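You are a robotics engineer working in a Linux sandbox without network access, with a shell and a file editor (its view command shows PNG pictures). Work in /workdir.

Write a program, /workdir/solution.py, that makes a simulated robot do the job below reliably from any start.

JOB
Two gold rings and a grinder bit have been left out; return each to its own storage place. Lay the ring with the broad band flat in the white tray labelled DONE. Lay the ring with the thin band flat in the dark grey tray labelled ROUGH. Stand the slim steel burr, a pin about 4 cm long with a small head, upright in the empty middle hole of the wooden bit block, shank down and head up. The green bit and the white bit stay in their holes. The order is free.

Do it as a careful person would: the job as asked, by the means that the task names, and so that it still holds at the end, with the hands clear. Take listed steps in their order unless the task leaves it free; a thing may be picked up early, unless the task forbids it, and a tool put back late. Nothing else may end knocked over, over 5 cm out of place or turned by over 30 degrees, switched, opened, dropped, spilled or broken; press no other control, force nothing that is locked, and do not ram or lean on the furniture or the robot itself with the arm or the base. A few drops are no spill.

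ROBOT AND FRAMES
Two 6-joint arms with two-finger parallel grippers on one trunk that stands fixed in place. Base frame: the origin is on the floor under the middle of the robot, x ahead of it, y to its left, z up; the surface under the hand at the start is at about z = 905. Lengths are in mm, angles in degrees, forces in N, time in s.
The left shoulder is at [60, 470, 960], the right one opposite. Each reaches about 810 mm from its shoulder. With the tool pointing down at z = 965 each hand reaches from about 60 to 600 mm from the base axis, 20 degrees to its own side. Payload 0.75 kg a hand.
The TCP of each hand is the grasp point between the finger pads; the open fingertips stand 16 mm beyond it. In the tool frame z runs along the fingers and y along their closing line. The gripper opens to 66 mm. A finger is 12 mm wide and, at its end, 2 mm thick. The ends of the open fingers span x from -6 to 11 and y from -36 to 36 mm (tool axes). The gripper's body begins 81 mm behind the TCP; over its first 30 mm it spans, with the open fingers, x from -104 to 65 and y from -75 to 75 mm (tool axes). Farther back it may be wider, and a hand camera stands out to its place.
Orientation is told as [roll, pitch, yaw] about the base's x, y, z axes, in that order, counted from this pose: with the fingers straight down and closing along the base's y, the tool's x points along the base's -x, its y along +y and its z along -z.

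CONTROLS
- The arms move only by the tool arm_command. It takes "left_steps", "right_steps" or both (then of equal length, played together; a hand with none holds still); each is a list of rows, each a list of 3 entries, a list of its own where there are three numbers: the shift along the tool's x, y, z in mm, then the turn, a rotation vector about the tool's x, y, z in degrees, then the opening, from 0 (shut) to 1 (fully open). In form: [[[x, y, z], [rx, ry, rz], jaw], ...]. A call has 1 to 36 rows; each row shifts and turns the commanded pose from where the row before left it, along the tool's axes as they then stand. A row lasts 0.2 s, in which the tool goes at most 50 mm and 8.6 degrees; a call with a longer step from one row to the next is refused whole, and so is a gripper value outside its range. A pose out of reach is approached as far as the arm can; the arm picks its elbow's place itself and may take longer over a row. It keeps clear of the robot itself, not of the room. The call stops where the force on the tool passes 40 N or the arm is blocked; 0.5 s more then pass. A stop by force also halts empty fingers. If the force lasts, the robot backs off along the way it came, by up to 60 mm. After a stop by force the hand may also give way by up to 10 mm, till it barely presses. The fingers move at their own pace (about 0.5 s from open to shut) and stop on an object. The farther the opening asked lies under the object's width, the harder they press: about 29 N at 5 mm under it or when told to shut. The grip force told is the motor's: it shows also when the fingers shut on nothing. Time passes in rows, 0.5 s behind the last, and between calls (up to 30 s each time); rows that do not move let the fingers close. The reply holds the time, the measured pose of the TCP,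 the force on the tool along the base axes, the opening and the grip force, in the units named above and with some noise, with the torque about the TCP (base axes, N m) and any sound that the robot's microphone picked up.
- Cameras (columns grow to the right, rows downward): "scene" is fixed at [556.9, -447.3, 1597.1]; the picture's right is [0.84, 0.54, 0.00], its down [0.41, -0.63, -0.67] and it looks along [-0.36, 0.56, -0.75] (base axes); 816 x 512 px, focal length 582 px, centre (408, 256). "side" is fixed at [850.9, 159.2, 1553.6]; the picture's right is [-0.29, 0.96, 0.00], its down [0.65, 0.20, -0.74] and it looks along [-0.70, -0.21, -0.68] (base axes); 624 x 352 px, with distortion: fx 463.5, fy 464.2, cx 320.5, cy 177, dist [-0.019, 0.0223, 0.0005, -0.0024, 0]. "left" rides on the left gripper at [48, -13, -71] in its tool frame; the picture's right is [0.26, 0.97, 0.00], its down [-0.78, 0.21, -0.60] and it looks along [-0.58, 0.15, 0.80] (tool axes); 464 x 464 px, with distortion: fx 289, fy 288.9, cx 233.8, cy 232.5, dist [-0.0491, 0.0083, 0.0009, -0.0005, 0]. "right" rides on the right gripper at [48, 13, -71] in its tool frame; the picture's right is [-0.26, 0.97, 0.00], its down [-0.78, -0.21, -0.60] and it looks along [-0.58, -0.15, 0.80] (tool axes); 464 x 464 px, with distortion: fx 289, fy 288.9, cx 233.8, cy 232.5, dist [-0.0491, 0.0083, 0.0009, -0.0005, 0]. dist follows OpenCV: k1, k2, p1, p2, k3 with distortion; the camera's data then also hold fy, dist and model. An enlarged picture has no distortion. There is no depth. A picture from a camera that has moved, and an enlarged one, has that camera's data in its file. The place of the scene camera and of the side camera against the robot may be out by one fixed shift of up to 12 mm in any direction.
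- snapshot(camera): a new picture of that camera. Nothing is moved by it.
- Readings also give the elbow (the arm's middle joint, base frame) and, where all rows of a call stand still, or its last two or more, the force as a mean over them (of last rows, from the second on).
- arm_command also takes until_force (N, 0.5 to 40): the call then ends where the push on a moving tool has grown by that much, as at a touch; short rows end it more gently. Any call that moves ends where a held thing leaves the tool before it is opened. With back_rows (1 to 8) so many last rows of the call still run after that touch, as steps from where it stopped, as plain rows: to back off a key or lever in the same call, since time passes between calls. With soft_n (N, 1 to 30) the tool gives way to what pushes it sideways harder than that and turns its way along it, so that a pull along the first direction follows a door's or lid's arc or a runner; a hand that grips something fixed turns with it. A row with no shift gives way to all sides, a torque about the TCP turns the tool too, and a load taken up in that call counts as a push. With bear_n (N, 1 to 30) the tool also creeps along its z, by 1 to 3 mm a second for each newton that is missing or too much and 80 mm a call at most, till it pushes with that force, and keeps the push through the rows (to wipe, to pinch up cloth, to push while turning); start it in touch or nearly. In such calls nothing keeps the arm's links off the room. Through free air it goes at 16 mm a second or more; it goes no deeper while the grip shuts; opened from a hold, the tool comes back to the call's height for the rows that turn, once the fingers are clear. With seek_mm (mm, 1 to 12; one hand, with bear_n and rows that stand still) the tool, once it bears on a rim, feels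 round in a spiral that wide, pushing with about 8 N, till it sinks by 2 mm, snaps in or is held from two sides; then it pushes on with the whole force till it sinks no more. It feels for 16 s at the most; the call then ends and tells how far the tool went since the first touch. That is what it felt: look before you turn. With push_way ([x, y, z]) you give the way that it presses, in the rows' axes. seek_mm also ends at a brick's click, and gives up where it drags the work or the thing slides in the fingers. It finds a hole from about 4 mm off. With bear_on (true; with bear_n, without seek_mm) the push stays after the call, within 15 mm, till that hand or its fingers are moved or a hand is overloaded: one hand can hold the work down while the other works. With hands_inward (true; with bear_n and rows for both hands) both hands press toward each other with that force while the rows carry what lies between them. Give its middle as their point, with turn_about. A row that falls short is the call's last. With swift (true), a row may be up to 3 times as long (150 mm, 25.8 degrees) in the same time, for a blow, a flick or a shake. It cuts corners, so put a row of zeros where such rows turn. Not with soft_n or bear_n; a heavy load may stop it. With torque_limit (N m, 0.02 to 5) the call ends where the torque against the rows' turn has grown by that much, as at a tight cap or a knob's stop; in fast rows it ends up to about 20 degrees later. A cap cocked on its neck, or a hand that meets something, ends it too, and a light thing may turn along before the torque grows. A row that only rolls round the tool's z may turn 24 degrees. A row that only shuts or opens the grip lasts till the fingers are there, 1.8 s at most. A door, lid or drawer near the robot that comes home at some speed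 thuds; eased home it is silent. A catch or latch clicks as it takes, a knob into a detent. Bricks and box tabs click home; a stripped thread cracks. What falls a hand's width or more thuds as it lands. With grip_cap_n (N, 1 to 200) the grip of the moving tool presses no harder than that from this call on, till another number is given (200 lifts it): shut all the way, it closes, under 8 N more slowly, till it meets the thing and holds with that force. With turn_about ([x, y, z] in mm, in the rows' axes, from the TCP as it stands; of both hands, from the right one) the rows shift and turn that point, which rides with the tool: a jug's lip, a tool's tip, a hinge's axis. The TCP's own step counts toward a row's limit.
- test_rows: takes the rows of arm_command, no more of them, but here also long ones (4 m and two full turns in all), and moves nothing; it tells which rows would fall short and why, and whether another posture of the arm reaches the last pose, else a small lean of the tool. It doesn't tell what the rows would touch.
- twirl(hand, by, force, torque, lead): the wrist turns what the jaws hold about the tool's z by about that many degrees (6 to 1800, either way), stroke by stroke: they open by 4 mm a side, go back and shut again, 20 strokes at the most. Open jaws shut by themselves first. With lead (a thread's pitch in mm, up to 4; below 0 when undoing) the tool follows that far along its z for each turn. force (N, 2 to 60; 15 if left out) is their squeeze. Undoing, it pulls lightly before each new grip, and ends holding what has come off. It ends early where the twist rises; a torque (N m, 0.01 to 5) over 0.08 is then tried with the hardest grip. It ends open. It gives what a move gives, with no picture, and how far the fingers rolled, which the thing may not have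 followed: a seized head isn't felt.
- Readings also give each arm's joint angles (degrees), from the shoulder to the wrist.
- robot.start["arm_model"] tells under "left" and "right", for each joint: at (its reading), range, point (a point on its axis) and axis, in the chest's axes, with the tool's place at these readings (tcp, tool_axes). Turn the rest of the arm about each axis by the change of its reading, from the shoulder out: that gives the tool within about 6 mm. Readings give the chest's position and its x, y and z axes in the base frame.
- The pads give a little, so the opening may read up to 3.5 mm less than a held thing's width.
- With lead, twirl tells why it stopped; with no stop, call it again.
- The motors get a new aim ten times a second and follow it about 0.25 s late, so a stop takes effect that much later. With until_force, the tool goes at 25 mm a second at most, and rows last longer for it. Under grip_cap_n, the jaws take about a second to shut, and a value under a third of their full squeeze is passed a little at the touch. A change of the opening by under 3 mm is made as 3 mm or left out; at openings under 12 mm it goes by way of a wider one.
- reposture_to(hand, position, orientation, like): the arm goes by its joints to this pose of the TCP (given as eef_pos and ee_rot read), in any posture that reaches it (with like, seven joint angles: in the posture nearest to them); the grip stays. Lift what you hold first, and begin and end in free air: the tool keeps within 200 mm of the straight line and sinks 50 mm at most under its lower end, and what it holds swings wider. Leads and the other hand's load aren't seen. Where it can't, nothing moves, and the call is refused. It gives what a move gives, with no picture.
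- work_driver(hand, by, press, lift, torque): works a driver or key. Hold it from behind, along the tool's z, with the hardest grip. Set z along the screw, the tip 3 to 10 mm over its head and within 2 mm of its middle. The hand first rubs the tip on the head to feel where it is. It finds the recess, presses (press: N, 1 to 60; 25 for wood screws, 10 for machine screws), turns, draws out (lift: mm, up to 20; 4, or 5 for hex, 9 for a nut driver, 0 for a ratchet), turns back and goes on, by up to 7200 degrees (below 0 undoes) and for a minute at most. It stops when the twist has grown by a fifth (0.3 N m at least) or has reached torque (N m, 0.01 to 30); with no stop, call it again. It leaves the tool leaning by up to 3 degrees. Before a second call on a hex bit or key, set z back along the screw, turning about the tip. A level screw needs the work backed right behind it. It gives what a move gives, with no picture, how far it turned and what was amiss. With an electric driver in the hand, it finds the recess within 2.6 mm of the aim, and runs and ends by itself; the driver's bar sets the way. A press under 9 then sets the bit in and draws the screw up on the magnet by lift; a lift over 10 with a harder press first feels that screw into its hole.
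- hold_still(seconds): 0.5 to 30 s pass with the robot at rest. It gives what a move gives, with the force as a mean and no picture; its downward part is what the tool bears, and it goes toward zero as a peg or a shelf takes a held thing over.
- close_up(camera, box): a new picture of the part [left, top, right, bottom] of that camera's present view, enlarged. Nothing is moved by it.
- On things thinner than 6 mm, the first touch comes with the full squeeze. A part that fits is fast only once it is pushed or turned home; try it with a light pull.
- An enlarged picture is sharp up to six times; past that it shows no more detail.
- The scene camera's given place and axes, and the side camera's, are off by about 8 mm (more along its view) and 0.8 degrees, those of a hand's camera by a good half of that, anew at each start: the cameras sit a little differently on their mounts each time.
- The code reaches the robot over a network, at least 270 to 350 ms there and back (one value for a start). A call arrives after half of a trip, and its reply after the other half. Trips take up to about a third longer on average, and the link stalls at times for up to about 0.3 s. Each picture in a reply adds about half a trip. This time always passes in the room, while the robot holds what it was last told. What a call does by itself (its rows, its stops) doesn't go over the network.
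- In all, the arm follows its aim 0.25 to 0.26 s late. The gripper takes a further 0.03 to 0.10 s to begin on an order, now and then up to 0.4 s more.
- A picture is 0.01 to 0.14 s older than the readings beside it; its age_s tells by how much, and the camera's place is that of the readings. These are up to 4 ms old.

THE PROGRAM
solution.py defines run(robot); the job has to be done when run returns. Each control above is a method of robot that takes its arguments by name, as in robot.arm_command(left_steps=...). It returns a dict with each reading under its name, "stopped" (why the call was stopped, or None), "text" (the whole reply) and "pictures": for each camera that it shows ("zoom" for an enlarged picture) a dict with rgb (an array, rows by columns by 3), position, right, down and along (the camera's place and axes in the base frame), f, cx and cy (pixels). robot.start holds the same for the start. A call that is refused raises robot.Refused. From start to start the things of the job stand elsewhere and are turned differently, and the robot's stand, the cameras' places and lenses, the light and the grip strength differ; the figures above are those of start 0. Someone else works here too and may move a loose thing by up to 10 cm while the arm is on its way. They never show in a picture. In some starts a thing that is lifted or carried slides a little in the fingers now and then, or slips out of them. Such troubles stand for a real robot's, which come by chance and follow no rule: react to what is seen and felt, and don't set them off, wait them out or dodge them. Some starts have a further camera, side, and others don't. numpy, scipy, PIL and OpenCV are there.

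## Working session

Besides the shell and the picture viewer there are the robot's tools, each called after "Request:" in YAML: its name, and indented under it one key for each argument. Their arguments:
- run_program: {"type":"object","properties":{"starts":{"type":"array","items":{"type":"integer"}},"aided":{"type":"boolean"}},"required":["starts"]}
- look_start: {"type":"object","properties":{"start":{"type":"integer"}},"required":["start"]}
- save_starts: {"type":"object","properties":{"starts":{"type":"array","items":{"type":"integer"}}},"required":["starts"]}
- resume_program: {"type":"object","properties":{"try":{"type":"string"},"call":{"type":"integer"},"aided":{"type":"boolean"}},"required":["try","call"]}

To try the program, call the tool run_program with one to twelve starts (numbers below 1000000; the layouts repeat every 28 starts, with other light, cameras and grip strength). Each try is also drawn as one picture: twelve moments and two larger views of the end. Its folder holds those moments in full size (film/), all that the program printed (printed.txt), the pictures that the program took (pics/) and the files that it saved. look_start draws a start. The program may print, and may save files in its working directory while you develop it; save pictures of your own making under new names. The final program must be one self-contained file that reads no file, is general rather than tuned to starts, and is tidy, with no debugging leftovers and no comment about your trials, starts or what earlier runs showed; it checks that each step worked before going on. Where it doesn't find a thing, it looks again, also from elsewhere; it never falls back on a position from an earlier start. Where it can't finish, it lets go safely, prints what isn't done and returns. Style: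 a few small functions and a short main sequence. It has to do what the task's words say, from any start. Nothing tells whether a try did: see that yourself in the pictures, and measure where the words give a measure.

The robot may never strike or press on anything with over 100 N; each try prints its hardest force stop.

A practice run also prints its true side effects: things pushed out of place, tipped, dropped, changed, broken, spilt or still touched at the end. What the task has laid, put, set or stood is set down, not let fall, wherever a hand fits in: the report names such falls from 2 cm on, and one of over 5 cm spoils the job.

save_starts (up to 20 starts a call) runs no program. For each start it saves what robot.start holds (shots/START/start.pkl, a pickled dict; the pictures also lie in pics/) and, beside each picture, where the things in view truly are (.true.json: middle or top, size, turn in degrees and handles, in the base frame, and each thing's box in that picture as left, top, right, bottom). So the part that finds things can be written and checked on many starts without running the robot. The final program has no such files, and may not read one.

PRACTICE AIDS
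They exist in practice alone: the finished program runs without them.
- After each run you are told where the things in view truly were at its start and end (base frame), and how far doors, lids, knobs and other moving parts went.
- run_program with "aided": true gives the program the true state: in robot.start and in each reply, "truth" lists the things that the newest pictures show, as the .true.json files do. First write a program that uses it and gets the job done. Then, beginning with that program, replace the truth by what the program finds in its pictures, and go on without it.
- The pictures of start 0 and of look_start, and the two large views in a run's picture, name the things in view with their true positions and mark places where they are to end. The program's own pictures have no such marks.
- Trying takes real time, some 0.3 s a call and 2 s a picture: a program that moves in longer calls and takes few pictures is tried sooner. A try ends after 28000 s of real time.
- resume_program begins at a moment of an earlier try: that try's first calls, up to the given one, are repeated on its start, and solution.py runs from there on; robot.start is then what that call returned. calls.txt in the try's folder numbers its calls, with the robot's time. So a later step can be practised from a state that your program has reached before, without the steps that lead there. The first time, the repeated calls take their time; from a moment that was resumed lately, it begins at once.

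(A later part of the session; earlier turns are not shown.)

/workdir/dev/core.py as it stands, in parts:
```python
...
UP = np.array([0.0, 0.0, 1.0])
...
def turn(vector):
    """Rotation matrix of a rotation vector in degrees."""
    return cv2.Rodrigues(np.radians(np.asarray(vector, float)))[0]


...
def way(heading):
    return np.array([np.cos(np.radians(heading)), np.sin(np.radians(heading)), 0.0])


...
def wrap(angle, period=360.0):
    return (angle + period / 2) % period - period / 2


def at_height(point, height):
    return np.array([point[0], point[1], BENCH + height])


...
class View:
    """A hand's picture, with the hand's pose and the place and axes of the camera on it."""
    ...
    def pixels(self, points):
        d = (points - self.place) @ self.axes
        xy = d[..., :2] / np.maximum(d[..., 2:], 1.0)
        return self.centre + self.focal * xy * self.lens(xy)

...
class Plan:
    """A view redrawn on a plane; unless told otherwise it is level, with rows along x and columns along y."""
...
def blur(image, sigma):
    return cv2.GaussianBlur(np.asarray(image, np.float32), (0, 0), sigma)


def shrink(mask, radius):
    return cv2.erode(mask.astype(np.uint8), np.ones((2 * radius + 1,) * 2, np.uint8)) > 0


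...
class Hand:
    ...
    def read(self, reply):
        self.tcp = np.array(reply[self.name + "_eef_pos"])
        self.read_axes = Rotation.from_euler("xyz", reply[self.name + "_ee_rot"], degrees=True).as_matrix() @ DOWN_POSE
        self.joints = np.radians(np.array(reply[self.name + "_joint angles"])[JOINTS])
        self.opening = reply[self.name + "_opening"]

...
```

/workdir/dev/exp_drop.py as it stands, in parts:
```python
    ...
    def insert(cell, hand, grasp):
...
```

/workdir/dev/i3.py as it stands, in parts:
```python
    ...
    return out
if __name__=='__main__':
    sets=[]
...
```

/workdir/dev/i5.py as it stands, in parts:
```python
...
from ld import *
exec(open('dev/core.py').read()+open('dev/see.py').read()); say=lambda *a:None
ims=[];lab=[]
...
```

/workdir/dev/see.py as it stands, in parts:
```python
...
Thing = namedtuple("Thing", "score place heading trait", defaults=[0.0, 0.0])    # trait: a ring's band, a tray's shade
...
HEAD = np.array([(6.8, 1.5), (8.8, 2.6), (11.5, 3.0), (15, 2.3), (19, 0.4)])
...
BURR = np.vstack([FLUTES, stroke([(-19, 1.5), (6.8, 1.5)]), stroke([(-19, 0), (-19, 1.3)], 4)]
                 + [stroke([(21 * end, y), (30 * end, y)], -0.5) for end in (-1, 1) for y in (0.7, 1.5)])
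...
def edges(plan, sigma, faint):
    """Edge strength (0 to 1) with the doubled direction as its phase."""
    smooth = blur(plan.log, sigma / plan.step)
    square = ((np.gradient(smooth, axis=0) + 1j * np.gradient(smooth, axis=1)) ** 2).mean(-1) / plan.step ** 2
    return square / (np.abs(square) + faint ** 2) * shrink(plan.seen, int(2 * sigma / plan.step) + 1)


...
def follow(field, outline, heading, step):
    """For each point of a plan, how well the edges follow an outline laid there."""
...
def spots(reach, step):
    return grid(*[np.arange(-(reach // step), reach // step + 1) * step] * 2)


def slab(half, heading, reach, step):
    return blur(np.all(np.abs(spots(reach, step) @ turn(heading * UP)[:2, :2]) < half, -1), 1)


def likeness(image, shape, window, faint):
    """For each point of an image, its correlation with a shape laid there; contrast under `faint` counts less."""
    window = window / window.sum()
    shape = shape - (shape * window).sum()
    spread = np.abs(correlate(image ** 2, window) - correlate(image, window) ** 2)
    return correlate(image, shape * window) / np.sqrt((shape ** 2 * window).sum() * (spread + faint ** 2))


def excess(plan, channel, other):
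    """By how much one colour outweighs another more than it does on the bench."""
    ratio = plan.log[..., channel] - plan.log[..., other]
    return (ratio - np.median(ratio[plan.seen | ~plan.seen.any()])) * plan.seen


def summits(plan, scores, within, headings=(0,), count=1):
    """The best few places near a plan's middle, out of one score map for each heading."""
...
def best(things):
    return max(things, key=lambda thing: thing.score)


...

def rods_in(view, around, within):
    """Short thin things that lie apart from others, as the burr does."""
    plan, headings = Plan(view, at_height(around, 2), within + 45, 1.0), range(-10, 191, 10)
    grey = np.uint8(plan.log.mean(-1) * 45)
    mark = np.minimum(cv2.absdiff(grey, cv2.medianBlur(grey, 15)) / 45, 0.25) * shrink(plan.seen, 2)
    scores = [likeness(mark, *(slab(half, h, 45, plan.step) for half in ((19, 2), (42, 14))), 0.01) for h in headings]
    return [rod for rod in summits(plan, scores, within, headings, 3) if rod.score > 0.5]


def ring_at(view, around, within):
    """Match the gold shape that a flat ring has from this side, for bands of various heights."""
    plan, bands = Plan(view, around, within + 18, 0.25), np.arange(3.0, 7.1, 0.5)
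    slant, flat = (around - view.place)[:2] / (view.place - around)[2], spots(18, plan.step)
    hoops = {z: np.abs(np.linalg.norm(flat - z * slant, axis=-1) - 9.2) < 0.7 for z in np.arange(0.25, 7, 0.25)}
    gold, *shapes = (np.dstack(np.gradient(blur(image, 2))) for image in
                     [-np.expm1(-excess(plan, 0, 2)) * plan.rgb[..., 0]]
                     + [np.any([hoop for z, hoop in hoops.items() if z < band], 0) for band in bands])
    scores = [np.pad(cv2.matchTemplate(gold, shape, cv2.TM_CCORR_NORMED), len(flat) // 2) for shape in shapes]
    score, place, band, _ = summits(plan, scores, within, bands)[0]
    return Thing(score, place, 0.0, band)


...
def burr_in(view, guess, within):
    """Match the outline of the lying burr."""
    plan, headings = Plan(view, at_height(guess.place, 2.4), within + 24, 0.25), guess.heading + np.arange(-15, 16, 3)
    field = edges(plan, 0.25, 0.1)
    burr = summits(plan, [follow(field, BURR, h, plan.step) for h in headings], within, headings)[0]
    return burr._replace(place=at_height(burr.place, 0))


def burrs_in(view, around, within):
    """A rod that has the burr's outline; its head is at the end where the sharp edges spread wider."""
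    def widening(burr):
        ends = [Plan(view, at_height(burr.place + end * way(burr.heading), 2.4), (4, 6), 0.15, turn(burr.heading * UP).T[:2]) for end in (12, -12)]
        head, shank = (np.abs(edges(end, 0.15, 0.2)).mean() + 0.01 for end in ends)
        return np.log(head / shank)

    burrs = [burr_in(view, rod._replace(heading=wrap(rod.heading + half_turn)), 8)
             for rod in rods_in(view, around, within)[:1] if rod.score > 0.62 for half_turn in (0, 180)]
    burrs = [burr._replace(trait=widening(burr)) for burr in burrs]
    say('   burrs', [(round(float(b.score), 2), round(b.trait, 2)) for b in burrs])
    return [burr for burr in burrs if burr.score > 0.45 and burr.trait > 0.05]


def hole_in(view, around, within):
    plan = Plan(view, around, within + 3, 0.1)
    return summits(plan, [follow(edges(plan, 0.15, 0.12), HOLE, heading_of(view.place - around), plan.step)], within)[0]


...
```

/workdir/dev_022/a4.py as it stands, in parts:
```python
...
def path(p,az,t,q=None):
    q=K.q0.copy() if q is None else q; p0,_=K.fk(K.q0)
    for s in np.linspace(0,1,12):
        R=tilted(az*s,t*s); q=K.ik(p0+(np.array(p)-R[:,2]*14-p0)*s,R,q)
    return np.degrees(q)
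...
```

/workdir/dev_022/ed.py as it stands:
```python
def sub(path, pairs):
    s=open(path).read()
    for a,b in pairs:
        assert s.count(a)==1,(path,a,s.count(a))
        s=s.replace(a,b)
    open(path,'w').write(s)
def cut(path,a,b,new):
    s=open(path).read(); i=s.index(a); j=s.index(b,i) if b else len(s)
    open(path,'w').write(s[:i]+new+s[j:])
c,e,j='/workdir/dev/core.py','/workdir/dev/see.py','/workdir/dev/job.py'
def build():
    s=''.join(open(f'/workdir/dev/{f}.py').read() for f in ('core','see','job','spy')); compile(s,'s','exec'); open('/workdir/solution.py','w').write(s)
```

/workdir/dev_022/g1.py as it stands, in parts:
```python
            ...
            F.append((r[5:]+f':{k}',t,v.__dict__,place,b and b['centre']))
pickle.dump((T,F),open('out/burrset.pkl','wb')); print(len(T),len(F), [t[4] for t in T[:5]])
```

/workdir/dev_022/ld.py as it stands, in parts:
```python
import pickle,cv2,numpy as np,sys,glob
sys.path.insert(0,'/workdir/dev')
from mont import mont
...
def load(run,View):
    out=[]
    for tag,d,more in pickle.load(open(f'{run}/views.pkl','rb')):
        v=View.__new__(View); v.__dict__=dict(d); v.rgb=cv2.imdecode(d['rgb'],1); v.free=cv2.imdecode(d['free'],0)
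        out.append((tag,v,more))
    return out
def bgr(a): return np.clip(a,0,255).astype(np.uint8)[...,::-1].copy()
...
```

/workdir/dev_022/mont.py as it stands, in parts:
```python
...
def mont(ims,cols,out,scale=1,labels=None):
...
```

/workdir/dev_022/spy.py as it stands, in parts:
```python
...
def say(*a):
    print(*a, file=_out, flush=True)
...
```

View /workdir/out/m1.png

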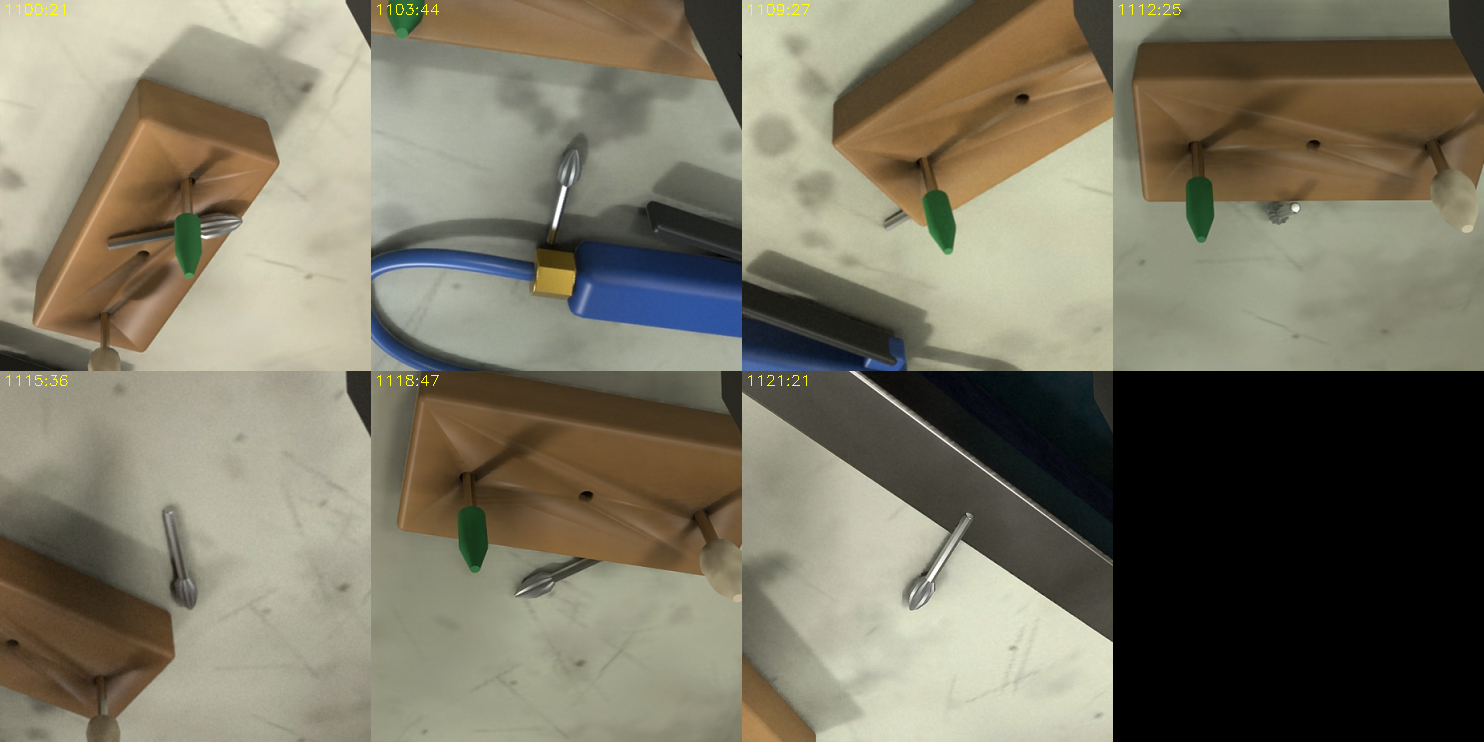

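```bash
cd /workdir; cat > dev/mkset.py <<'E'
import sys,time; sys.path.insert(0,'/workdir/dev')
from ld import *
exec(open('dev/core.py').read()+open('dev/see.py').read()); say=lambda *a:None
S=[]
for r in sorted(glob.glob('runs/02[3-7]*')):
    try: L=load(r,View)
    except Exception: continue
    for k,(t,v,m) in enumerate(L):
        if t=='close' and m['name']=='burr':
            g=Thing(*m['guess']); old=burrs_in(v,g.place,30); tb=m['truth'].get('steel burr bit')
            near=tb is not None and np.linalg.norm((g.place-tb['centre'])[:2])<40
            if any(np.linalg.norm(g.place-s['g'])<4 and s['r']==r and bool(s['old'])==bool(old) and s['near']==near for s in S): continue
            S.append(dict(r=r,k=k,v=v.__dict__,g=g.place,old=[tuple(o) for o in old],near=near,true=m.get('true')))
pickle.dump(S,open('out/burrset.pkl','wb')); print(len(S),sum(bool(s['old']) for s in S),sum(s['near'] and not s['old'] for s in S))
E
python3 dev/mkset.py
cat > dev/i6.py <<'E'
import sys,time; sys.path.insert(0,'/workdir/dev')
from ld import *
exec(open('dev/core.py').read()+open('dev/see.py').read()); say=lambda *a:None
S=pickle.load(open('out/burrset.pkl','rb'))
def V(s):
    v=View.__new__(View); v.__dict__=s['v']; return v
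def sil(h,margin,step,ends=0):
    x,y=np.moveaxis(spots(30,step)@turn(h*UP)[:2,:2],-1,0)
    return blur((np.abs(y)<np.interp(x,*HEAD.T)+margin)&(np.abs(x)<19+margin+ends),1)
def det(view,around,within,faint=0.15,m=4,ends=3):
    plan=Plan(view,at_height(around,2.4),within+30,0.25)
    sharp=blur(np.abs(edges(plan,0.2,faint)),2)[::3,::3]
    plan=Plan(view,at_height(around,2.4),within+30,0.75); H=range(-6,367,6)
    return summits(plan,[likeness(sharp,sil(h,0.4,0.75),sil(h,m,0.75,ends),0.03) for h in H],within,H)[0]
if __name__=='__main__':
    t0=time.time(); R=[]
    for s in S:
        v=V(s); d=det(v,s['g'],30); b=burr_in(v,d,4)
        cls='P' if s['old'] else 'H' if s['near'] else 'N'
        dev=abs(wrap(s['old'][0][2]-d.heading)) if s['old'] else 0
        R.append((cls,d.score,b.score,dev,s['r'][5:],s['k']))
    for c,rev,n in (('P',0,10),('H',1,20),('N',1,12)):
        print(c,sum(r[0]==c for r in R))
        for r in sorted([r for r in R if r[0]==c],key=lambda r:r[1],reverse=bool(rev))[:n]: print('  ',np.round(r[1:4],2),*r[4:])
    print('flips',[r for r in R if r[3]>10],time.time()-t0)
E
python3 dev/i6.py
```

```text
390 110 23
P 110
   [0.62 0.68 4.58] 027_start1118 15
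   [  0.62   0.67 173.03] 024_start45 116
   [0.62 0.7  3.11] 026_start1007 15
   [  0.62   0.66 172.79] 024_start45 19
   [0.63 0.66 4.75] 027_start1106 15
   [0.63 0.68 1.13] 027_start1106 44
   [  0.63   0.68 171.91] 025_start45 19
   [  0.63   0.59 171.55] 027_start1106 39
   [0.63 0.66 3.88] 026_start1004 44
   [0.63 0.66 4.65] 026_start1002 15
H 23
   [0.78 0.64 0.  ] 027_start1115 151
   [0.77 0.63 0.  ] 027_start1115 36
   [0.77 0.63 0.  ] 027_start1115 84
   [0.77 0.39 0.  ] 027_start1100 51
   [0.76 0.68 0.  ] 027_start1115 38
   [0.75 0.31 0.  ] 027_start1118 49
   [0.75 0.66 0.  ] 027_start1121 147
   [0.74 0.68 0.  ] 027_start1121 36
   [0.73 0.66 0.  ] 027_start1121 21
   [0.73 0.32 0.  ] 027_start1112 27
   [0.73 0.32 0.  ] 027_start1100 114
   [0.72 0.37 0.  ] 027_start1100 23
   [0.72 0.35 0.  ] 027_start1109 62
   [0.72 0.33 0.  ] 027_start1109 27
   [0.69 0.24 0.  ] 027_start1109 73
   [0.69 0.67 0.  ] 027_start1103 44
   [0.69 0.34 0.  ] 027_start1109 55
   [0.68 0.38 0.  ] 027_start1100 21
   [0.67 0.32 0.  ] 027_start1112 54
   [0.62 0.29 0.  ] 027_start1112 25
N 257
   [0.82 0.41 0.  ] 027_start1109 42
   [0.81 0.42 0.  ] 027_start1121 35
   [0.81 0.39 0.  ] 027_start1103 73
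   [0.78 0.29 0.  ] 027_start1121 135
   [0.78 0.38 0.  ] 027_start1103 157
   [0.78 0.55 0.  ] 027_start1118 160
   [0.77 0.53 0.  ] 027_start1118 112
   [0.77 0.56 0.  ] 027_start1115 99
   [0.77 0.46 0.  ] 027_start1109 59
   [0.77 0.47 0.  ] 027_start1100 130
   [0.77 0.36 0.  ] 027_start1118 28
   [0.77 0.27 0.  ] 027_start1100 55
flips [('P', np.float32(0.7089705), np.float32(0.24908978), np.float64(170.42778885364532), '023_start41', 13), ('P', np.float32(0.6965046), np.float32(0.25592136), np.float64(175.21020931750536), '023_start70013', 13), ('P', np.float32(0.70858526), np.float32(0.691019), np.float64(176.4110845029354), '023_start70013', 21), ('P', np.float32(0.70632017), np.float32(0.3191819), np.float64(174.32646755874157), '024_start41', 13), ('P', np.float32(0.62331027), np.float32(0.66158545), np.float64(172.78994843363762), '024_start45', 19), ('P', np.float32(0.6206333), np.float32(0.67064255), np.float64(173.028482735157), '024_start45', 116), ('P', np.float32(0.627629), np.float32(0.6827338), np.float64(171.90677320957184), '025_start45', 19), ('P', np.float32(0.71266145), np.float32(0.6681445), np.float64(170.75150084495544), '025_start555555', 19), ('P', np.float32(0.7156536), np.float32(0.65186787), np.float64(168.1583786457777), '026_start1002', 35), ('P', np.float32(0.65001523), np.float32(0.60813445), np.float64(176.37980943918228), '026_start1008', 47), ('P', np.float32(0.64911056), np.float32(0.23032013), np.float64(169.44804334640503), '027_start1103', 17), ('P', np.float32(0.6488922), np.float32(0.6234229), np.float64(177.787926658988), '027_start1103', 38), ('P', np.float32(0.628709), np.float32(0.5891306), np.float64(171.55117851495743), '027_start1106', 39), ('P', np.float32(0.63856953), np.float32(0.61351484), np.float64(169.04965521395206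), '027_start1106', 64), ('P', np.float32(0.7746617), np.float32(0.44891867), np.float64(91.51473226351663), '027_start1112', 121), ('P', np.float32(0.66710424), np.float32(0.6092774), np.float64(172.35854184627533), '027_start1115', 15), ('P', np.float32(0.71825296), np.float32(0.38453734), np.float64(90.6827035471797), '027_start1115', 163)] 235.3201732635498
```

```bash
cd /workdir; cat > dev/i7.py <<'E'
import sys,time; sys.path.insert(0,'/workdir/dev')
from ld import *
exec(open('dev/core.py').read()+open('dev/see.py').read()); say=lambda *a:None
from multiprocessing import Pool
cv2.setNumThreads(1)
S=pickle.load(open('out/burrset.pkl','rb'))
def V(s):
    v=View.__new__(View); v.__dict__=s['v']; return v
def one(s):
    view,around,within=V(s),s['g'],30
    plan, headings = Plan(view, at_height(around, 2.4), within + 24, 0.4), range(0, 360, 5)
    field = edges(plan, 0.35, 0.08); out=[]
    for d in summits(plan, [follow(field, BURR, h, plan.step) for h in headings], within, headings):
        for h in (0,180):
            b=burr_in(view,d._replace(heading=d.heading+h),8)
            p=Plan(view,at_height(b.place,2.4),(32,10),0.15,turn(b.heading*UP).T[:2])
            out.append((tuple(b),p.rgb.astype(np.float16),p.seen))
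    return out
if __name__=='__main__':
    with Pool(2) as p: R=p.map(one,S)
    pickle.dump(R,open('out/burrcand.pkl','wb'))
E
time python3 dev/i7.py
cat > dev/i8.py <<'E'
import sys; sys.path.insert(0,'/workdir/dev')
from ld import *
S=pickle.load(open('out/burrset.pkl','rb')); R=pickle.load(open('out/burrcand.pkl','rb'))
rows=[(max(r,key=lambda c:c[0][0]),s,i) for i,(s,r) in enumerate(zip(S,R))]
N=sorted([x for x in rows if not x[1]['old']],key=lambda x:-x[0][0][0])[:42]
P=sorted([x for x in rows if x[1]['old']],key=lambda x:x[0][0][0])[:12]
mont([bgr(x[0][1].astype(np.float32).transpose(1,0,2)) for x in P+N],6,'out/m1.png',0.6,[f"{'P' if x[1]['old'] else 'N'}{x[2]} {x[0][0][0]:.2f}" for x in P+N])
E
python3 dev/i8.py
```

```text
real	3m36.733s
user	6m58.819s
sys	0m7.452s
```

View /workdir/out/m1.png

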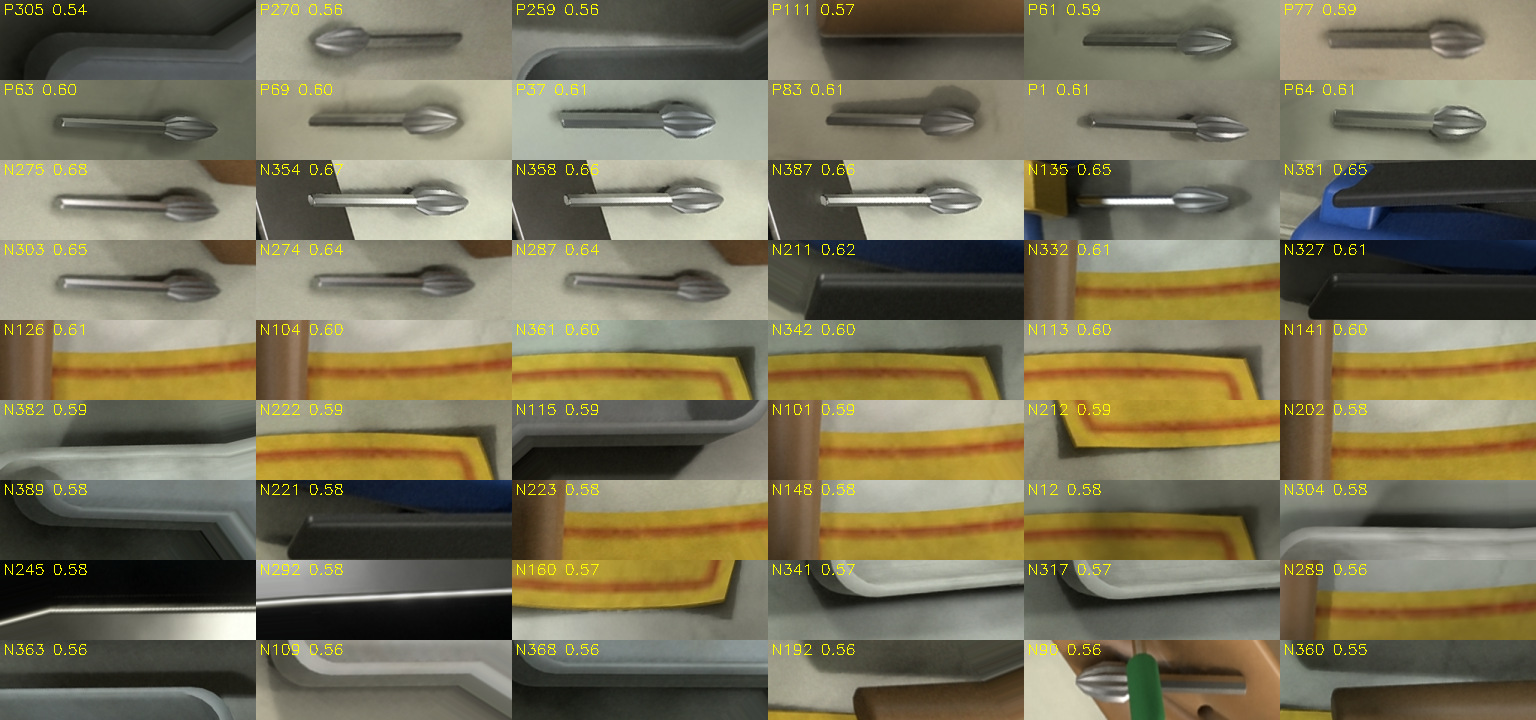

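```bash
cd /workdir; cat > dev/i9.py <<'E'
import sys; sys.path.insert(0,'/workdir/dev')
from ld import *
exec(open('dev/core.py').read()+open('dev/see.py').read())
S=pickle.load(open('out/burrset.pkl','rb')); R=pickle.load(open('out/burrcand.pkl','rb'))
class P_: pass
def spindle(c,sig=0.2,faint=0.1,w=(2.5,1.6),dx=3.3,dy=1.7):
    p=P_(); p.log=np.log(c[1].astype(np.float32)+8); p.seen=c[2]; p.step=0.15
    tilt=cv2.blur(np.float32(edges(p,sig,faint).imag),(int(2*w[1]/0.15),int(2*w[0]/0.15)))
    i,j=int(dx/0.15),int(dy/0.15)
    q=np.min([sx*sy*np.roll(tilt,(-sx*i,-sy*j),(0,1)) for sx in (-1,1) for sy in (-1,1)],0)
    ci,cj=int((32+12)/0.15),int(10/0.15)
    return q[ci-27:ci+28,cj-7:cj+8].max()
good={i for i,s in enumerate(S) if s['old']}|{275,354,358,387,135,303,274,287}
for kw in (dict(),dict(faint=0.2),dict(sig=0.3,faint=0.08),dict(w=(2,1.2),dx=3.5,dy=1.6),dict(w=(3,2),dx=3.5,dy=2)):
    sc=[[spindle(c,**kw) for c in r] for r in R]
    Pp=sorted((round(float(max(x)),2),i) for i,x in enumerate(sc) if i in good); Nn=sorted(((round(float(max(x)),2),i) for i,x in enumerate(sc) if i not in good),reverse=True)
    print(kw,'\n P',Pp[:12],np.median([p[0] for p in Pp]),'\n N',Nn[:10],'\n flipped',sorted((round(float(min(sc[i])),2) for i in good),reverse=True)[:6])
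for i in (305,259,111): print(S[i]['r'],S[i]['k'],S[i]['old'],S[i]['near'])
E
python3 dev/i9.py
```

```text
{} 
 P [(-0.02, 259), (-0.01, 32), (-0.01, 174), (-0.0, 46), (-0.0, 63), (-0.0, 176), (0.01, 287), (0.01, 303), (0.02, 111), (0.02, 275), (0.03, 36), (0.04, 188)] 0.13 
 N [(0.33, 217), (0.32, 162), (0.19, 318), (0.18, 314), (0.17, 312), (0.17, 122), (0.08, 247), (0.06, 261), (0.06, 136), (0.06, 90)] 
 flipped [0.06, 0.05, 0.04, 0.03, 0.03, 0.02]
{'faint': 0.2} 
 P [(-0.01, 259), (-0.0, 32), (-0.0, 174), (0.0, 176), (0.0, 303), (0.01, 46), (0.01, 63), (0.01, 111), (0.01, 287), (0.02, 275), (0.03, 36), (0.03, 305)] 0.1 
 N [(0.26, 217), (0.25, 162), (0.14, 318), (0.14, 122), (0.13, 312), (0.12, 314), (0.05, 247), (0.05, 90), (0.03, 373), (0.03, 356)] 
 flipped [0.05, 0.04, 0.02, 0.02, 0.01, 0.01]
{'sig': 0.3, 'faint': 0.08} 
 P [(-0.03, 259), (-0.0, 32), (-0.0, 46), (0.0, 176), (0.0, 303), (0.01, 63), (0.01, 174), (0.01, 275), (0.01, 287), (0.03, 111), (0.04, 83), (0.06, 1)] 0.14 
 N [(0.37, 162), (0.33, 217), (0.23, 122), (0.19, 314), (0.17, 318), (0.16, 312), (0.1, 247), (0.1, 8), (0.08, 261), (0.08, 136)] 
 flipped [0.04, 0.04, 0.04, 0.04, 0.03, 0.03]
{'w': (2, 1.2), 'dx': 3.5, 'dy': 1.6} 
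 P [(-0.02, 259), (0.0, 32), (0.01, 46), (0.01, 174), (0.02, 176), (0.02, 188), (0.03, 63), (0.04, 111), (0.05, 36), (0.05, 88), (0.06, 61), (0.06, 303)] 0.14 
 N [(0.4, 217), (0.36, 162), (0.24, 122), (0.18, 318), (0.18, 314), (0.17, 312), (0.11, 8), (0.1, 247), (0.09, 136), (0.08, 261)] 
 flipped [0.09, 0.08, 0.05, 0.05, 0.03, 0.03]
{'w': (3, 2), 'dx': 3.5, 'dy': 2} 
 P [(-0.03, 259), (-0.01, 63), (0.01, 32), (0.01, 46), (0.01, 111), (0.01, 176), (0.01, 305), (0.02, 174), (0.03, 287), (0.04, 1), (0.04, 83), (0.04, 303)] 0.14 
 N [(0.3, 162), (0.23, 217), (0.18, 318), (0.18, 314), (0.17, 312), (0.08, 122), (0.06, 247), (0.05, 261), (0.05, 90), (0.03, 355)] 
 flipped [0.06, 0.04, 0.03, 0.02, 0.02, 0.02]
runs/027_start1115 163 [(np.float32(0.5260818), array([348.26, 104.7 , 905.  ]), np.float64(-89.95670891553164), np.float32(0.26683658))] False
runs/027_start1112 121 [(np.float32(0.5386634), array([540.61,  53.86, 905.  ]), np.float64(91.62286014435813), np.float32(0.20810704))] False
runs/027_start1100 84 [(np.float32(0.5230967), array([517.08, -73.78, 905.  ]), np.float64(-85.63421024382114), np.float32(0.31893423))] False
```

```bash
cd /workdir; cat > dev/i10.py <<'E'
import sys; sys.path.insert(0,'/workdir/dev')
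from ld import *
exec(open('dev/core.py').read()+open('dev/see.py').read())
S=pickle.load(open('out/burrset.pkl','rb')); R=pickle.load(open('out/burrcand.pkl','rb'))
class P_: pass
good=({i for i,s in enumerate(S) if s['old']}|{275,354,358,387,135,303,274,287})-{305,259,111}
skip={i for i,s in enumerate(S) if s['near'] and i not in good}
def feats(c):
    p=P_(); p.log=np.log(c[1].astype(np.float32)+8); p.seen=c[2]; p.step=0.15
    x,y=np.meshgrid(np.arange(p.log.shape[0])*0.15-32,np.arange(p.log.shape[1])*0.15-10,indexing='ij')
    def reg(x0,x1,y0,y1): return (x>x0)&(x<x1)&(y>y0)&(y<y1)
    F={'score':c[0][0]}
    for n,(sg,fa) in dict(f=(0.15,0.2),m=(0.25,0.1)).items():
        e=edges(p,sg,fa); a=np.abs(e); r=-e.real
        F[n+'head']=a[reg(8,16,-2.2,2.2)].mean(); F[n+'head25']=np.percentile(a[reg(8,16,-2.2,2.2)],30)
        F[n+'headmin']=min(a[reg(8,16,1.2,3.2)].mean(),a[reg(8,16,-3.2,-1.2)].mean())
        F[n+'shankcore']=a[reg(-16,4,-1.8,1.8)].mean()
        F[n+'shankflank']=max(r[reg(-16,3,2.6,5)].mean(),r[reg(-16,3,-5,-2.6)].mean())
        F[n+'headflank']=max(r[reg(6,18,5,8)].mean(),r[reg(6,18,-8,-5)].mean())
        F[n+'tip']=r[reg(23,30,-4,4)].mean(); F[n+'tipabs']=a[reg(23,30,-4,4)].mean(); F[n+'end']=r[reg(-30,-23,-4,4)].mean()
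        F[n+'wide']=np.log((a[reg(8,16,-6,6)].mean()+0.01)/(a[reg(-16,-8,-6,6)].mean()+0.01))
        F[n+'spin']=(e.imag*np.sign(x-12)*np.sign(y))[reg(6,19,-3.5,3.5)].mean()
        F[n+'spinfront']=(e.imag*np.sign(y))[reg(14,21,-3.5,3.5)].mean()
        F[n+'lengthwise']=np.abs(np.gradient(blur(p.log.mean(-1),sg/0.15),axis=0))[reg(5,20,-3.5,3.5)].mean()/0.15
    body=p.log[reg(-15,16,-1.2,1.2)].mean(0); F['colour']=np.ptp(body); F['bright']=body.mean()
    F['sides']=np.abs(np.median(p.log[reg(-25,25,6,10)],0)-np.median(p.log[reg(-25,25,-10,-6)],0)).max()
    return F
X=[];Y=[];I=[]
for i,(s,r) in enumerate(zip(S,R)):
    if i in skip: continue
    fs=[feats(c) for c in r]
    k=int(np.argmax([f['fwide'] for f in fs]))
    if i in good and s['old']:
        k=int(np.argmin([abs(wrap(c[0][2]-s['old'][0][2])) for c in r]))
        if np.linalg.norm(r[k][0][1]-s['old'][0][1])>6: print('missed',i); continue
    for q,f in enumerate(fs): X.append(list(f.values())); Y.append(1 if i in good and q==k else 2 if i in good else 0); I.append(i)
X,Y,I=np.array(X),np.array(Y),np.array(I); names=list(f)
pickle.dump((X,Y,I,names),open('out/feat.pkl','wb'))
for k,n in enumerate(names):
    P=X[Y==1,k]; N=X[Y==0,k]; lo,hi=P.min(),P.max()
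    print(f'{n:12s} P',np.percentile(P,[0,3,50,97,100]),'N',np.percentile(N,[1,50,99]),'flip',np.percentile(X[Y==2,k],[0,50,100]),'pass',round(((N>=lo)&(N<=hi)).mean(),3))
E
python3 dev/i10.py
```

```text
score        P [0.53 0.6  0.67 0.72 0.74] N [0.1  0.44 0.6 ] flip [0.5  0.61 0.7 ] pass 0.123
fhead        P [0.43 0.49 0.6  0.7  0.72] N [0.03 0.37 0.76] flip [0.33 0.52 0.76] pass 0.312
fhead25      P [0.16 0.21 0.38 0.6  0.66] N [0.01 0.12 0.69] flip [0.06 0.17 0.73] pass 0.385
fheadmin     P [0.39 0.42 0.56 0.68 0.72] N [0.01 0.27 0.65] flip [0.16 0.53 0.77] pass 0.254
fshankcore   P [0.24 0.38 0.54 0.74 0.77] N [0.05 0.37 0.8 ] flip [0.44 0.61 0.73] pass 0.804
fshankflank  P [0.05 0.18 0.38 0.55 0.6 ] N [-0.    0.17  0.58] flip [0.21 0.36 0.48] pass 0.808
fheadflank   P [0.04 0.06 0.17 0.33 0.43] N [-0.02  0.04  0.39] flip [-0.08  0.01  0.07] pass 0.55
ftip         P [-0.02 -0.01  0.    0.01  0.12] N [-0.22  0.11  0.43] flip [-0.07 -0.    0.05] pass 0.338
ftipabs      P [0.   0.   0.02 0.1  0.15] N [0.   0.24 0.58] flip [0.   0.02 0.4 ] pass 0.269
fend         P [-0.09 -0.01 -0.    0.    0.05] N [-0.18  0.11  0.37] flip [-0.02  0.    0.05] pass 0.365
fwide        P [0.08 0.17 0.46 0.62 0.7 ] N [-1.63 -0.    1.92] flip [-0.63 -0.42  0.  ] pass 0.281
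fspin        P [0.06 0.08 0.13 0.16 0.18] N [-0.03  0.    0.09] flip [-0.02  0.    0.05] pass 0.029
fspinfront   P [-0.01  0.03  0.14  0.25  0.27] N [-0.11  0.    0.11] flip [-0.06  0.07  0.12] pass 0.712
flengthwise  P [0.07 0.08 0.11 0.13 0.15] N [0.01 0.04 0.16] flip [0.03 0.05 0.13] pass 0.238
mhead        P [0.6  0.65 0.76 0.84 0.86] N [0.07 0.54 0.87] flip [0.48 0.68 0.89] pass 0.342
mhead25      P [0.4  0.48 0.7  0.84 0.86] N [0.01 0.3  0.89] flip [0.15 0.51 0.93] pass 0.362
mheadmin     P [0.56 0.6  0.72 0.81 0.85] N [0.02 0.45 0.83] flip [0.36 0.7  0.9 ] pass 0.333
mshankcore   P [0.42 0.55 0.71 0.89 0.9 ] N [0.12 0.57 0.9 ] flip [0.59 0.78 0.86] pass 0.76
mshankflank  P [0.13 0.34 0.58 0.76 0.8 ] N [-0.    0.31  0.72] flip [0.34 0.5  0.62] pass 0.771
mheadflank   P [0.1  0.15 0.33 0.51 0.59] N [-0.03  0.1   0.6 ] flip [-0.12  0.05  0.17] pass 0.508
mtip         P [-0.06 -0.02  0.    0.03  0.18] N [-0.38  0.17  0.59] flip [-0.12 -0.01  0.09] pass 0.354
mtipabs      P [0.   0.01 0.03 0.19 0.25] N [0.   0.38 0.69] flip [0.01 0.05 0.51] pass 0.258
mend         P [-0.13 -0.03 -0.01  0.01  0.08] N [-0.34  0.16  0.55] flip [-0.06  0.    0.1 ] pass 0.338
mwide        P [0.05 0.14 0.38 0.55 0.6 ] N [-1.64 -0.01  1.96] flip [-0.56 -0.34  0.03] pass 0.352
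mspin        P [0.08 0.09 0.15 0.2  0.21] N [-0.06  0.    0.11] flip [-0.03  0.01  0.08] pass 0.031
mspinfront   P [0.01 0.09 0.19 0.34 0.38] N [-0.16  0.    0.15] flip [-0.12  0.11  0.2 ] pass 0.465
mlengthwise  P [0.06 0.06 0.09 0.1  0.12] N [0.01 0.03 0.11] flip [0.02 0.04 0.12] pass 0.171
colour       P [0.03 0.04 0.09 0.16 0.2 ] N [0.03 0.16 1.23] flip [0.04 0.09 0.21] pass 0.585
bright       P [4.21 4.42 4.75 5.07 5.15] N [2.53 4.32 5.13] flip [4.3  4.74 5.17] pass 0.569
sides        P [0.01 0.01 0.06 0.19 0.33] N [0.04 0.82 2.26] flip [0.   0.06 0.33] pass 0.188
```

```bash
cd /workdir; python3 - <<'E'
import pickle,numpy as np
np.set_printoptions(precision=3,suppress=True,linewidth=200)
X,Y,I,n=pickle.load(open('out/feat.pkl','rb')); k=[n.index(a) for a in('score','fspin','mspin','sides','colour','fwide')]
X=X[:,k]; m=X[:,1]*(X[:,0]-0.35)
for c in (0,2):
    o=[i for i in np.argsort(-m) if Y[i]==c][:8]; print(c); 
    for i in o: print(I[i],X[i],round(m[i],3))
print('P')
for i in [i for i in np.argsort(m) if Y[i]==1][:8]: print(I[i],X[i],round(m[i],3))
E
```

```text
0
145 [0.495 0.108 0.141 1.633 0.141 0.481] 0.016
115 [0.592 0.058 0.063 0.89  0.152 0.307] 0.014
122 [0.465 0.099 0.155 0.156 0.709 1.296] 0.011
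260 [0.526 0.06  0.09  0.206 0.06  0.213] 0.011
252 [0.534 0.055 0.075 0.822 0.133 0.149] 0.01
355 [0.461 0.091 0.113 0.085 0.594 0.622] 0.01
200 [0.491 0.072 0.1   1.353 0.193 0.067] 0.01
381 [ 0.516  0.059  0.078  0.537  0.015 -0.045] 0.01
2
184 [ 0.643  0.046  0.058  0.028  0.171 -0.219] 0.014
182 [ 0.609  0.05   0.082  0.038  0.167 -0.319] 0.013
189 [ 0.637  0.035  0.062  0.007  0.138 -0.444] 0.01
228 [ 0.641  0.033  0.056  0.01   0.126 -0.41 ] 0.01
82 [ 0.605  0.037  0.059  0.036  0.143 -0.207] 0.009
61 [ 0.575  0.037  0.064  0.016  0.135 -0.451] 0.008
83 [ 0.607  0.032  0.052  0.039  0.148 -0.157] 0.008
178 [ 0.611  0.03   0.053  0.044  0.147 -0.384] 0.008
P
1 [0.611 0.06  0.085 0.084 0.11  0.704] 0.016
63 [0.598 0.065 0.094 0.05  0.132 0.512] 0.016
188 [0.627 0.059 0.089 0.011 0.146 0.432] 0.016
72 [0.628 0.078 0.091 0.007 0.068 0.426] 0.022
32 [0.636 0.075 0.117 0.028 0.13  0.186] 0.022
270 [0.532 0.12  0.172 0.051 0.108 0.3  ] 0.022
46 [0.651 0.078 0.117 0.024 0.13  0.214] 0.023
36 [0.652 0.078 0.111 0.025 0.087 0.537] 0.023
```

```bash
cd /workdir; cat > dev/i11.py <<'E'
import sys,time; sys.path.insert(0,'/workdir/dev')
from ld import *
exec(open('dev/core.py').read()+open('dev/see.py').read()); say=lambda *a:None
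from multiprocessing import Pool
cv2.setNumThreads(1)
def rods(view, around, within):
    plan, headings = Plan(view, at_height(around, 2), within + 45, 1.0), range(-10, 191, 10)
    grey = np.uint8(plan.log.mean(-1) * 45)
    mark = np.minimum(cv2.absdiff(grey, cv2.medianBlur(grey, 15)) / 45, 0.25) * shrink(plan.seen, 2)
    plain = 1 - np.clip(blur(np.abs(excess(plan,0,2)),3)-0.1,0,0.5)
    A=[np.array([likeness(mark, *(slab(half, h, 45, plan.step) for half in ((19, 2), win)), 0.01) for h in headings]) for win in ((42,14),(32,8))]
    ends=np.array([np.abs(0*mark) for h in headings])
    return [summits(plan, s, within, headings, 4) for s in (A[0],A[1],A[0]*plain,A[1]*plain)]
def job(a):
    n,views,p=a; F=[rods(v,np.array([370,v.place[1]]),np.array([160,230])) for v in views]; row=[]
    for k in range(4):
        o=[]
        for t in sorted(sum((f[k] for f in F),[]),key=lambda t:-t.score):
            if all(np.linalg.norm((t.place-x.place)[:2])>30 for x in o): o.append(t)
        d=[np.linalg.norm(t.place[:2]-p) for t in o]; i=next((i for i,x in enumerate(d) if x<25),None)
        row.append(f'{i} {o[i].score if i is not None else 0:.2f}/{max(t.score for t,x in zip(o,d) if x>=25):.2f}')
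    return n+' '+' | '.join(row)
if __name__=='__main__':
    sets=[]
    for r in ['023_start42','027_start1103','027_start1115','027_start1121','027_start1109','027_start1118']:
        L=load('runs/'+r,View); S=[(v,m) for t,v,m in L if t=='survey']; n=len(S)//10
        for k in (0,n-3,n-2,n-1): sets.append((f'{r[-4:]}.{k}',[v for v,m in S[10*k:10*k+10]],np.array(S[10*k+9][1]['truth']['steel burr bit']['centre'][:2])))
    with Pool(2) as p:
        for x in p.imap(job,sets): print(x,flush=True)
E
time python3 dev/i11.py
```

```text
rt42.0 0 0.89/0.78 | 0 0.89/0.80 | 0 0.89/0.68 | 0 0.89/0.76
rt42.2 None 0.00/0.78 | None 0.00/0.78 | None 0.00/0.70 | None 0.00/0.74
rt42.3 10 0.63/0.76 | 13 0.66/0.81 | 2 0.63/0.69 | 5 0.66/0.71
rt42.4 16 0.59/0.71 | 22 0.58/0.76 | 11 0.59/0.71 | 10 0.64/0.71
1103.0 0 0.85/0.70 | 0 0.85/0.72 | 0 0.85/0.64 | 0 0.85/0.72
1103.7 None 0.00/0.73 | 0 0.74/0.74 | 17 0.54/0.66 | 0 0.74/0.68
1103.8 None 0.00/0.69 | 1 0.74/0.74 | 6 0.58/0.62 | 0 0.74/0.70
1103.9 19 0.50/0.78 | 14 0.63/0.76 | 18 0.50/0.74 | 9 0.63/0.75
1115.0 0 0.85/0.74 | 0 0.86/0.76 | 0 0.85/0.64 | 0 0.86/0.73
1115.6 5 0.69/0.77 | 1 0.78/0.81 | 2 0.69/0.77 | 1 0.78/0.81
1115.7 None 0.00/0.76 | 2 0.77/0.80 | 1 0.70/0.76 | 1 0.77/0.80
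1115.8 3 0.70/0.75 | 1 0.79/0.82 | 1 0.70/0.71 | 0 0.79/0.74
1121.0 0 0.86/0.74 | 0 0.86/0.80 | 0 0.86/0.71 | 0 0.86/0.69
1121.6 18 0.53/0.73 | None 0.00/0.77 | 16 0.53/0.73 | 19 0.58/0.74
1121.7 None 0.00/0.73 | None 0.00/0.75 | None 0.00/0.65 | None 0.00/0.75
1121.8 None 0.00/0.77 | None 0.00/0.79 | 23 0.49/0.63 | 11 0.61/0.66
1109.0 0 0.88/0.79 | 0 0.88/0.81 | 0 0.88/0.78 | 0 0.88/0.81
1109.6 11 0.61/0.73 | None 0.00/0.76 | None 0.00/0.71 | None 0.00/0.72
1109.7 4 0.67/0.75 | 3 0.73/0.80 | 4 0.65/0.73 | 3 0.68/0.76
1109.8 None 0.00/0.74 | 8 0.70/0.79 | 12 0.55/0.69 | 14 0.59/0.77
1118.0 0 0.86/0.74 | 0 0.86/0.78 | 0 0.86/0.70 | 0 0.86/0.72
1118.7 0 0.76/0.70 | 0 0.83/0.74 | 0 0.76/0.67 | 0 0.83/0.68
1118.8 1 0.68/0.72 | 0 0.79/0.79 | 0 0.68/0.68 | 0 0.79/0.73
1118.9 5 0.68/0.84 | 2 0.83/0.84 | 1 0.68/0.71 | 0 0.83/0.76
real	4m21.673s
user	8m21.599s
sys	0m8.966s
```

```bash
cd /workdir/dev && python3 - <<'E'
from ed import *
cut(e,'def rods_in(','def ring_at(','''def rods_in(view, around, within):
    """Short thin things that have no colour, as the burr."""
    plan, headings = Plan(view, at_height(around, 2), within + 35, 1.0), range(-10, 191, 10)
    grey = np.uint8(plan.log.mean(-1) * 45)
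    mark = np.minimum(cv2.absdiff(grey, cv2.medianBlur(grey, 15)) / 45, 0.25) * shrink(plan.seen, 2)
    plain = 1 - np.clip(blur(np.abs(excess(plan, 0, 2)), 3) - 0.1, 0, 0.5)
    scores = [plain * likeness(mark, *(slab(half, h, 35, plan.step) for half in ((19, 2), (32, 8))), 0.01) for h in headings]
    return [rod for rod in summits(plan, scores, within, headings, 4) if rod.score > 0.55]


''')
cut(e,'def burrs_in(','def hole_in(','''def confirmed(view, burr):
    """Rims and hems may fit the outline too, but only the burr has a head that tapers both ways, and bench on both sides."""
    axes = turn(burr.heading * UP)
    plan = Plan(view, at_height(burr.place, 2.4), (25, 10), 0.15, axes.T[:2])
    x, y, _ = np.moveaxis((plan.points - plan.middle) @ axes, -1, 0)
    taper = (edges(plan, 0.15, 0.2).imag * np.sign((x - 12) * y))[(np.abs(x - 12.5) < 6.5) & (np.abs(y) < 3.5)].mean()
    unlike = np.abs(np.median(plan.log[y > 6], 0) - np.median(plan.log[y < -6], 0)).max()
    say('   burr?', np.round([burr.score, taper, unlike], 2))
    return burr._replace(score=(burr.score + 2 * taper - 0.1 * unlike) * (taper > 0.04))


def burrs_in(view, around, within):
    """Look for the burr in any heading."""
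    plan, headings = Plan(view, at_height(around, 2.4), within + 24, 0.4), range(0, 360, 5)
    field = edges(plan, 0.35, 0.08)
    rods = summits(plan, [follow(field, BURR, h, plan.step) for h in headings], within, headings, 2)
    burr = best(confirmed(view, burr_in(view, rod._replace(heading=rod.heading + half_turn), 8)) for rod in rods for half_turn in (0, 180))
    return [burr] if burr.score > 0.68 else []


''')
build()
E
cd ..; cat > dev/i12.py <<'E'
import sys,time; sys.path.insert(0,'/workdir/dev')
from ld import *
exec(open('dev/core.py').read()+open('dev/see.py').read().replace('burr.score > 0.68','1')); say=lambda *a:None
from multiprocessing import Pool
cv2.setNumThreads(1)
S=pickle.load(open('out/burrset.pkl','rb'))
good=({i for i,s in enumerate(S) if s['old']}|{275,354,358,387,135,303,274,287})-{305,259,111}
def one(s):
    v=View.__new__(View); v.__dict__=s['v']; return tuple(burrs_in(v,s['g'],30)[0])
if __name__=='__main__':
    with Pool(2) as p: R=p.map(one,S)
    print('P',sorted((round(float(R[i][0]),2),i) for i in good)[:8]); print('N',sorted(((round(float(r[0]),2),i,S[i]['near']) for i,r in enumerate(R) if i not in good),reverse=True)[:8])
    print('turned',[(i,R[i][2],S[i]['old'][0][2]) for i in good if S[i]['old'] and abs(wrap(R[i][2]-S[i]['old'][0][2]))>5])
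E
time python3 dev/i12.py
```

```text
P [(0.72, 1), (0.72, 63), (0.74, 188), (0.77, 270), (0.78, 32), (0.79, 72), (0.8, 36), (0.8, 46)]
N [(0.81, 162, np.False_), (0.74, 217, np.False_), (0.73, 312, np.True_), (0.72, 334, np.False_), (0.72, 318, np.True_), (0.67, 314, np.True_), (0.65, 122, np.False_), (0.64, 355, np.False_)]
turned []
real	4m21.695s
user	8m24.520s
sys	0m7.544s
```

```bash
cd /workdir; cat > dev/i13.py <<'E'
import sys,time; sys.path.insert(0,'/workdir/dev')
from ld import *
exec(open('dev/core.py').read()+open('dev/see.py').read().replace('burr.score > 0.68','1')); say=print
S=pickle.load(open('out/burrset.pkl','rb')); ims=[]; idx=[162,217,312,334,318,122]
for i in idx:
    s=S[i]; v=View.__new__(View); v.__dict__=s['v']; b=burrs_in(v,s['g'],30)[0]; im=bgr(v.rgb)
    a,c=v.pixels(np.array([b.place+2.4*UP+k*way(b.heading) for k in (-19,19)])).astype(int); cv2.circle(im,tuple(a),3,(255,0,0),-1); cv2.circle(im,tuple(c),3,(0,0,255),-1); ims.append(im); print(i,s['r'],s['k'])
mont(ims,3,'out/m1.png',0.8,[str(i) for i in idx])
E
python3 dev/i13.py | tr '\n' ' '
```

```text
   burr? [0.34 0.27 0.7 ]    burr? [0.21 0.   0.1 ]    burr? [0.15 0.   0.11]    burr? [0.1  0.   0.11] 162 runs/027_start1103 137    burr? [0.33 0.21 0.04]    burr? [0.18 0.   0.03]    burr? [0.13 0.   0.02]    burr? [0.09 0.01 0.05] 217 runs/027_start1109 109    burr? [0.51 0.14 0.55]    burr? [ 0.41 -0.03  0.38]    burr? [0.3  0.08 0.06]    burr? [0.29 0.05 0.07] 312 runs/027_start1118 47    burr? [ 0.39 -0.    1.12]    burr? [0.4  0.06 1.16]    burr? [0.3  0.22 0.08]    burr? [0.19 0.   0.11] 334 runs/027_start1118 115    burr? [0.5  0.14 0.59]    burr? [0.4  0.03 0.2 ]    burr? [0.32 0.08 0.04]    burr? [0.29 0.07 0.03] 318 runs/027_start1118 74    burr? [0.47 0.1  0.16]    burr? [0.43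 0.04 0.12]    burr? [0.47 0.   0.43]    burr? [0.48 0.03 0.48] 122 runs/027_start1100 130 
```

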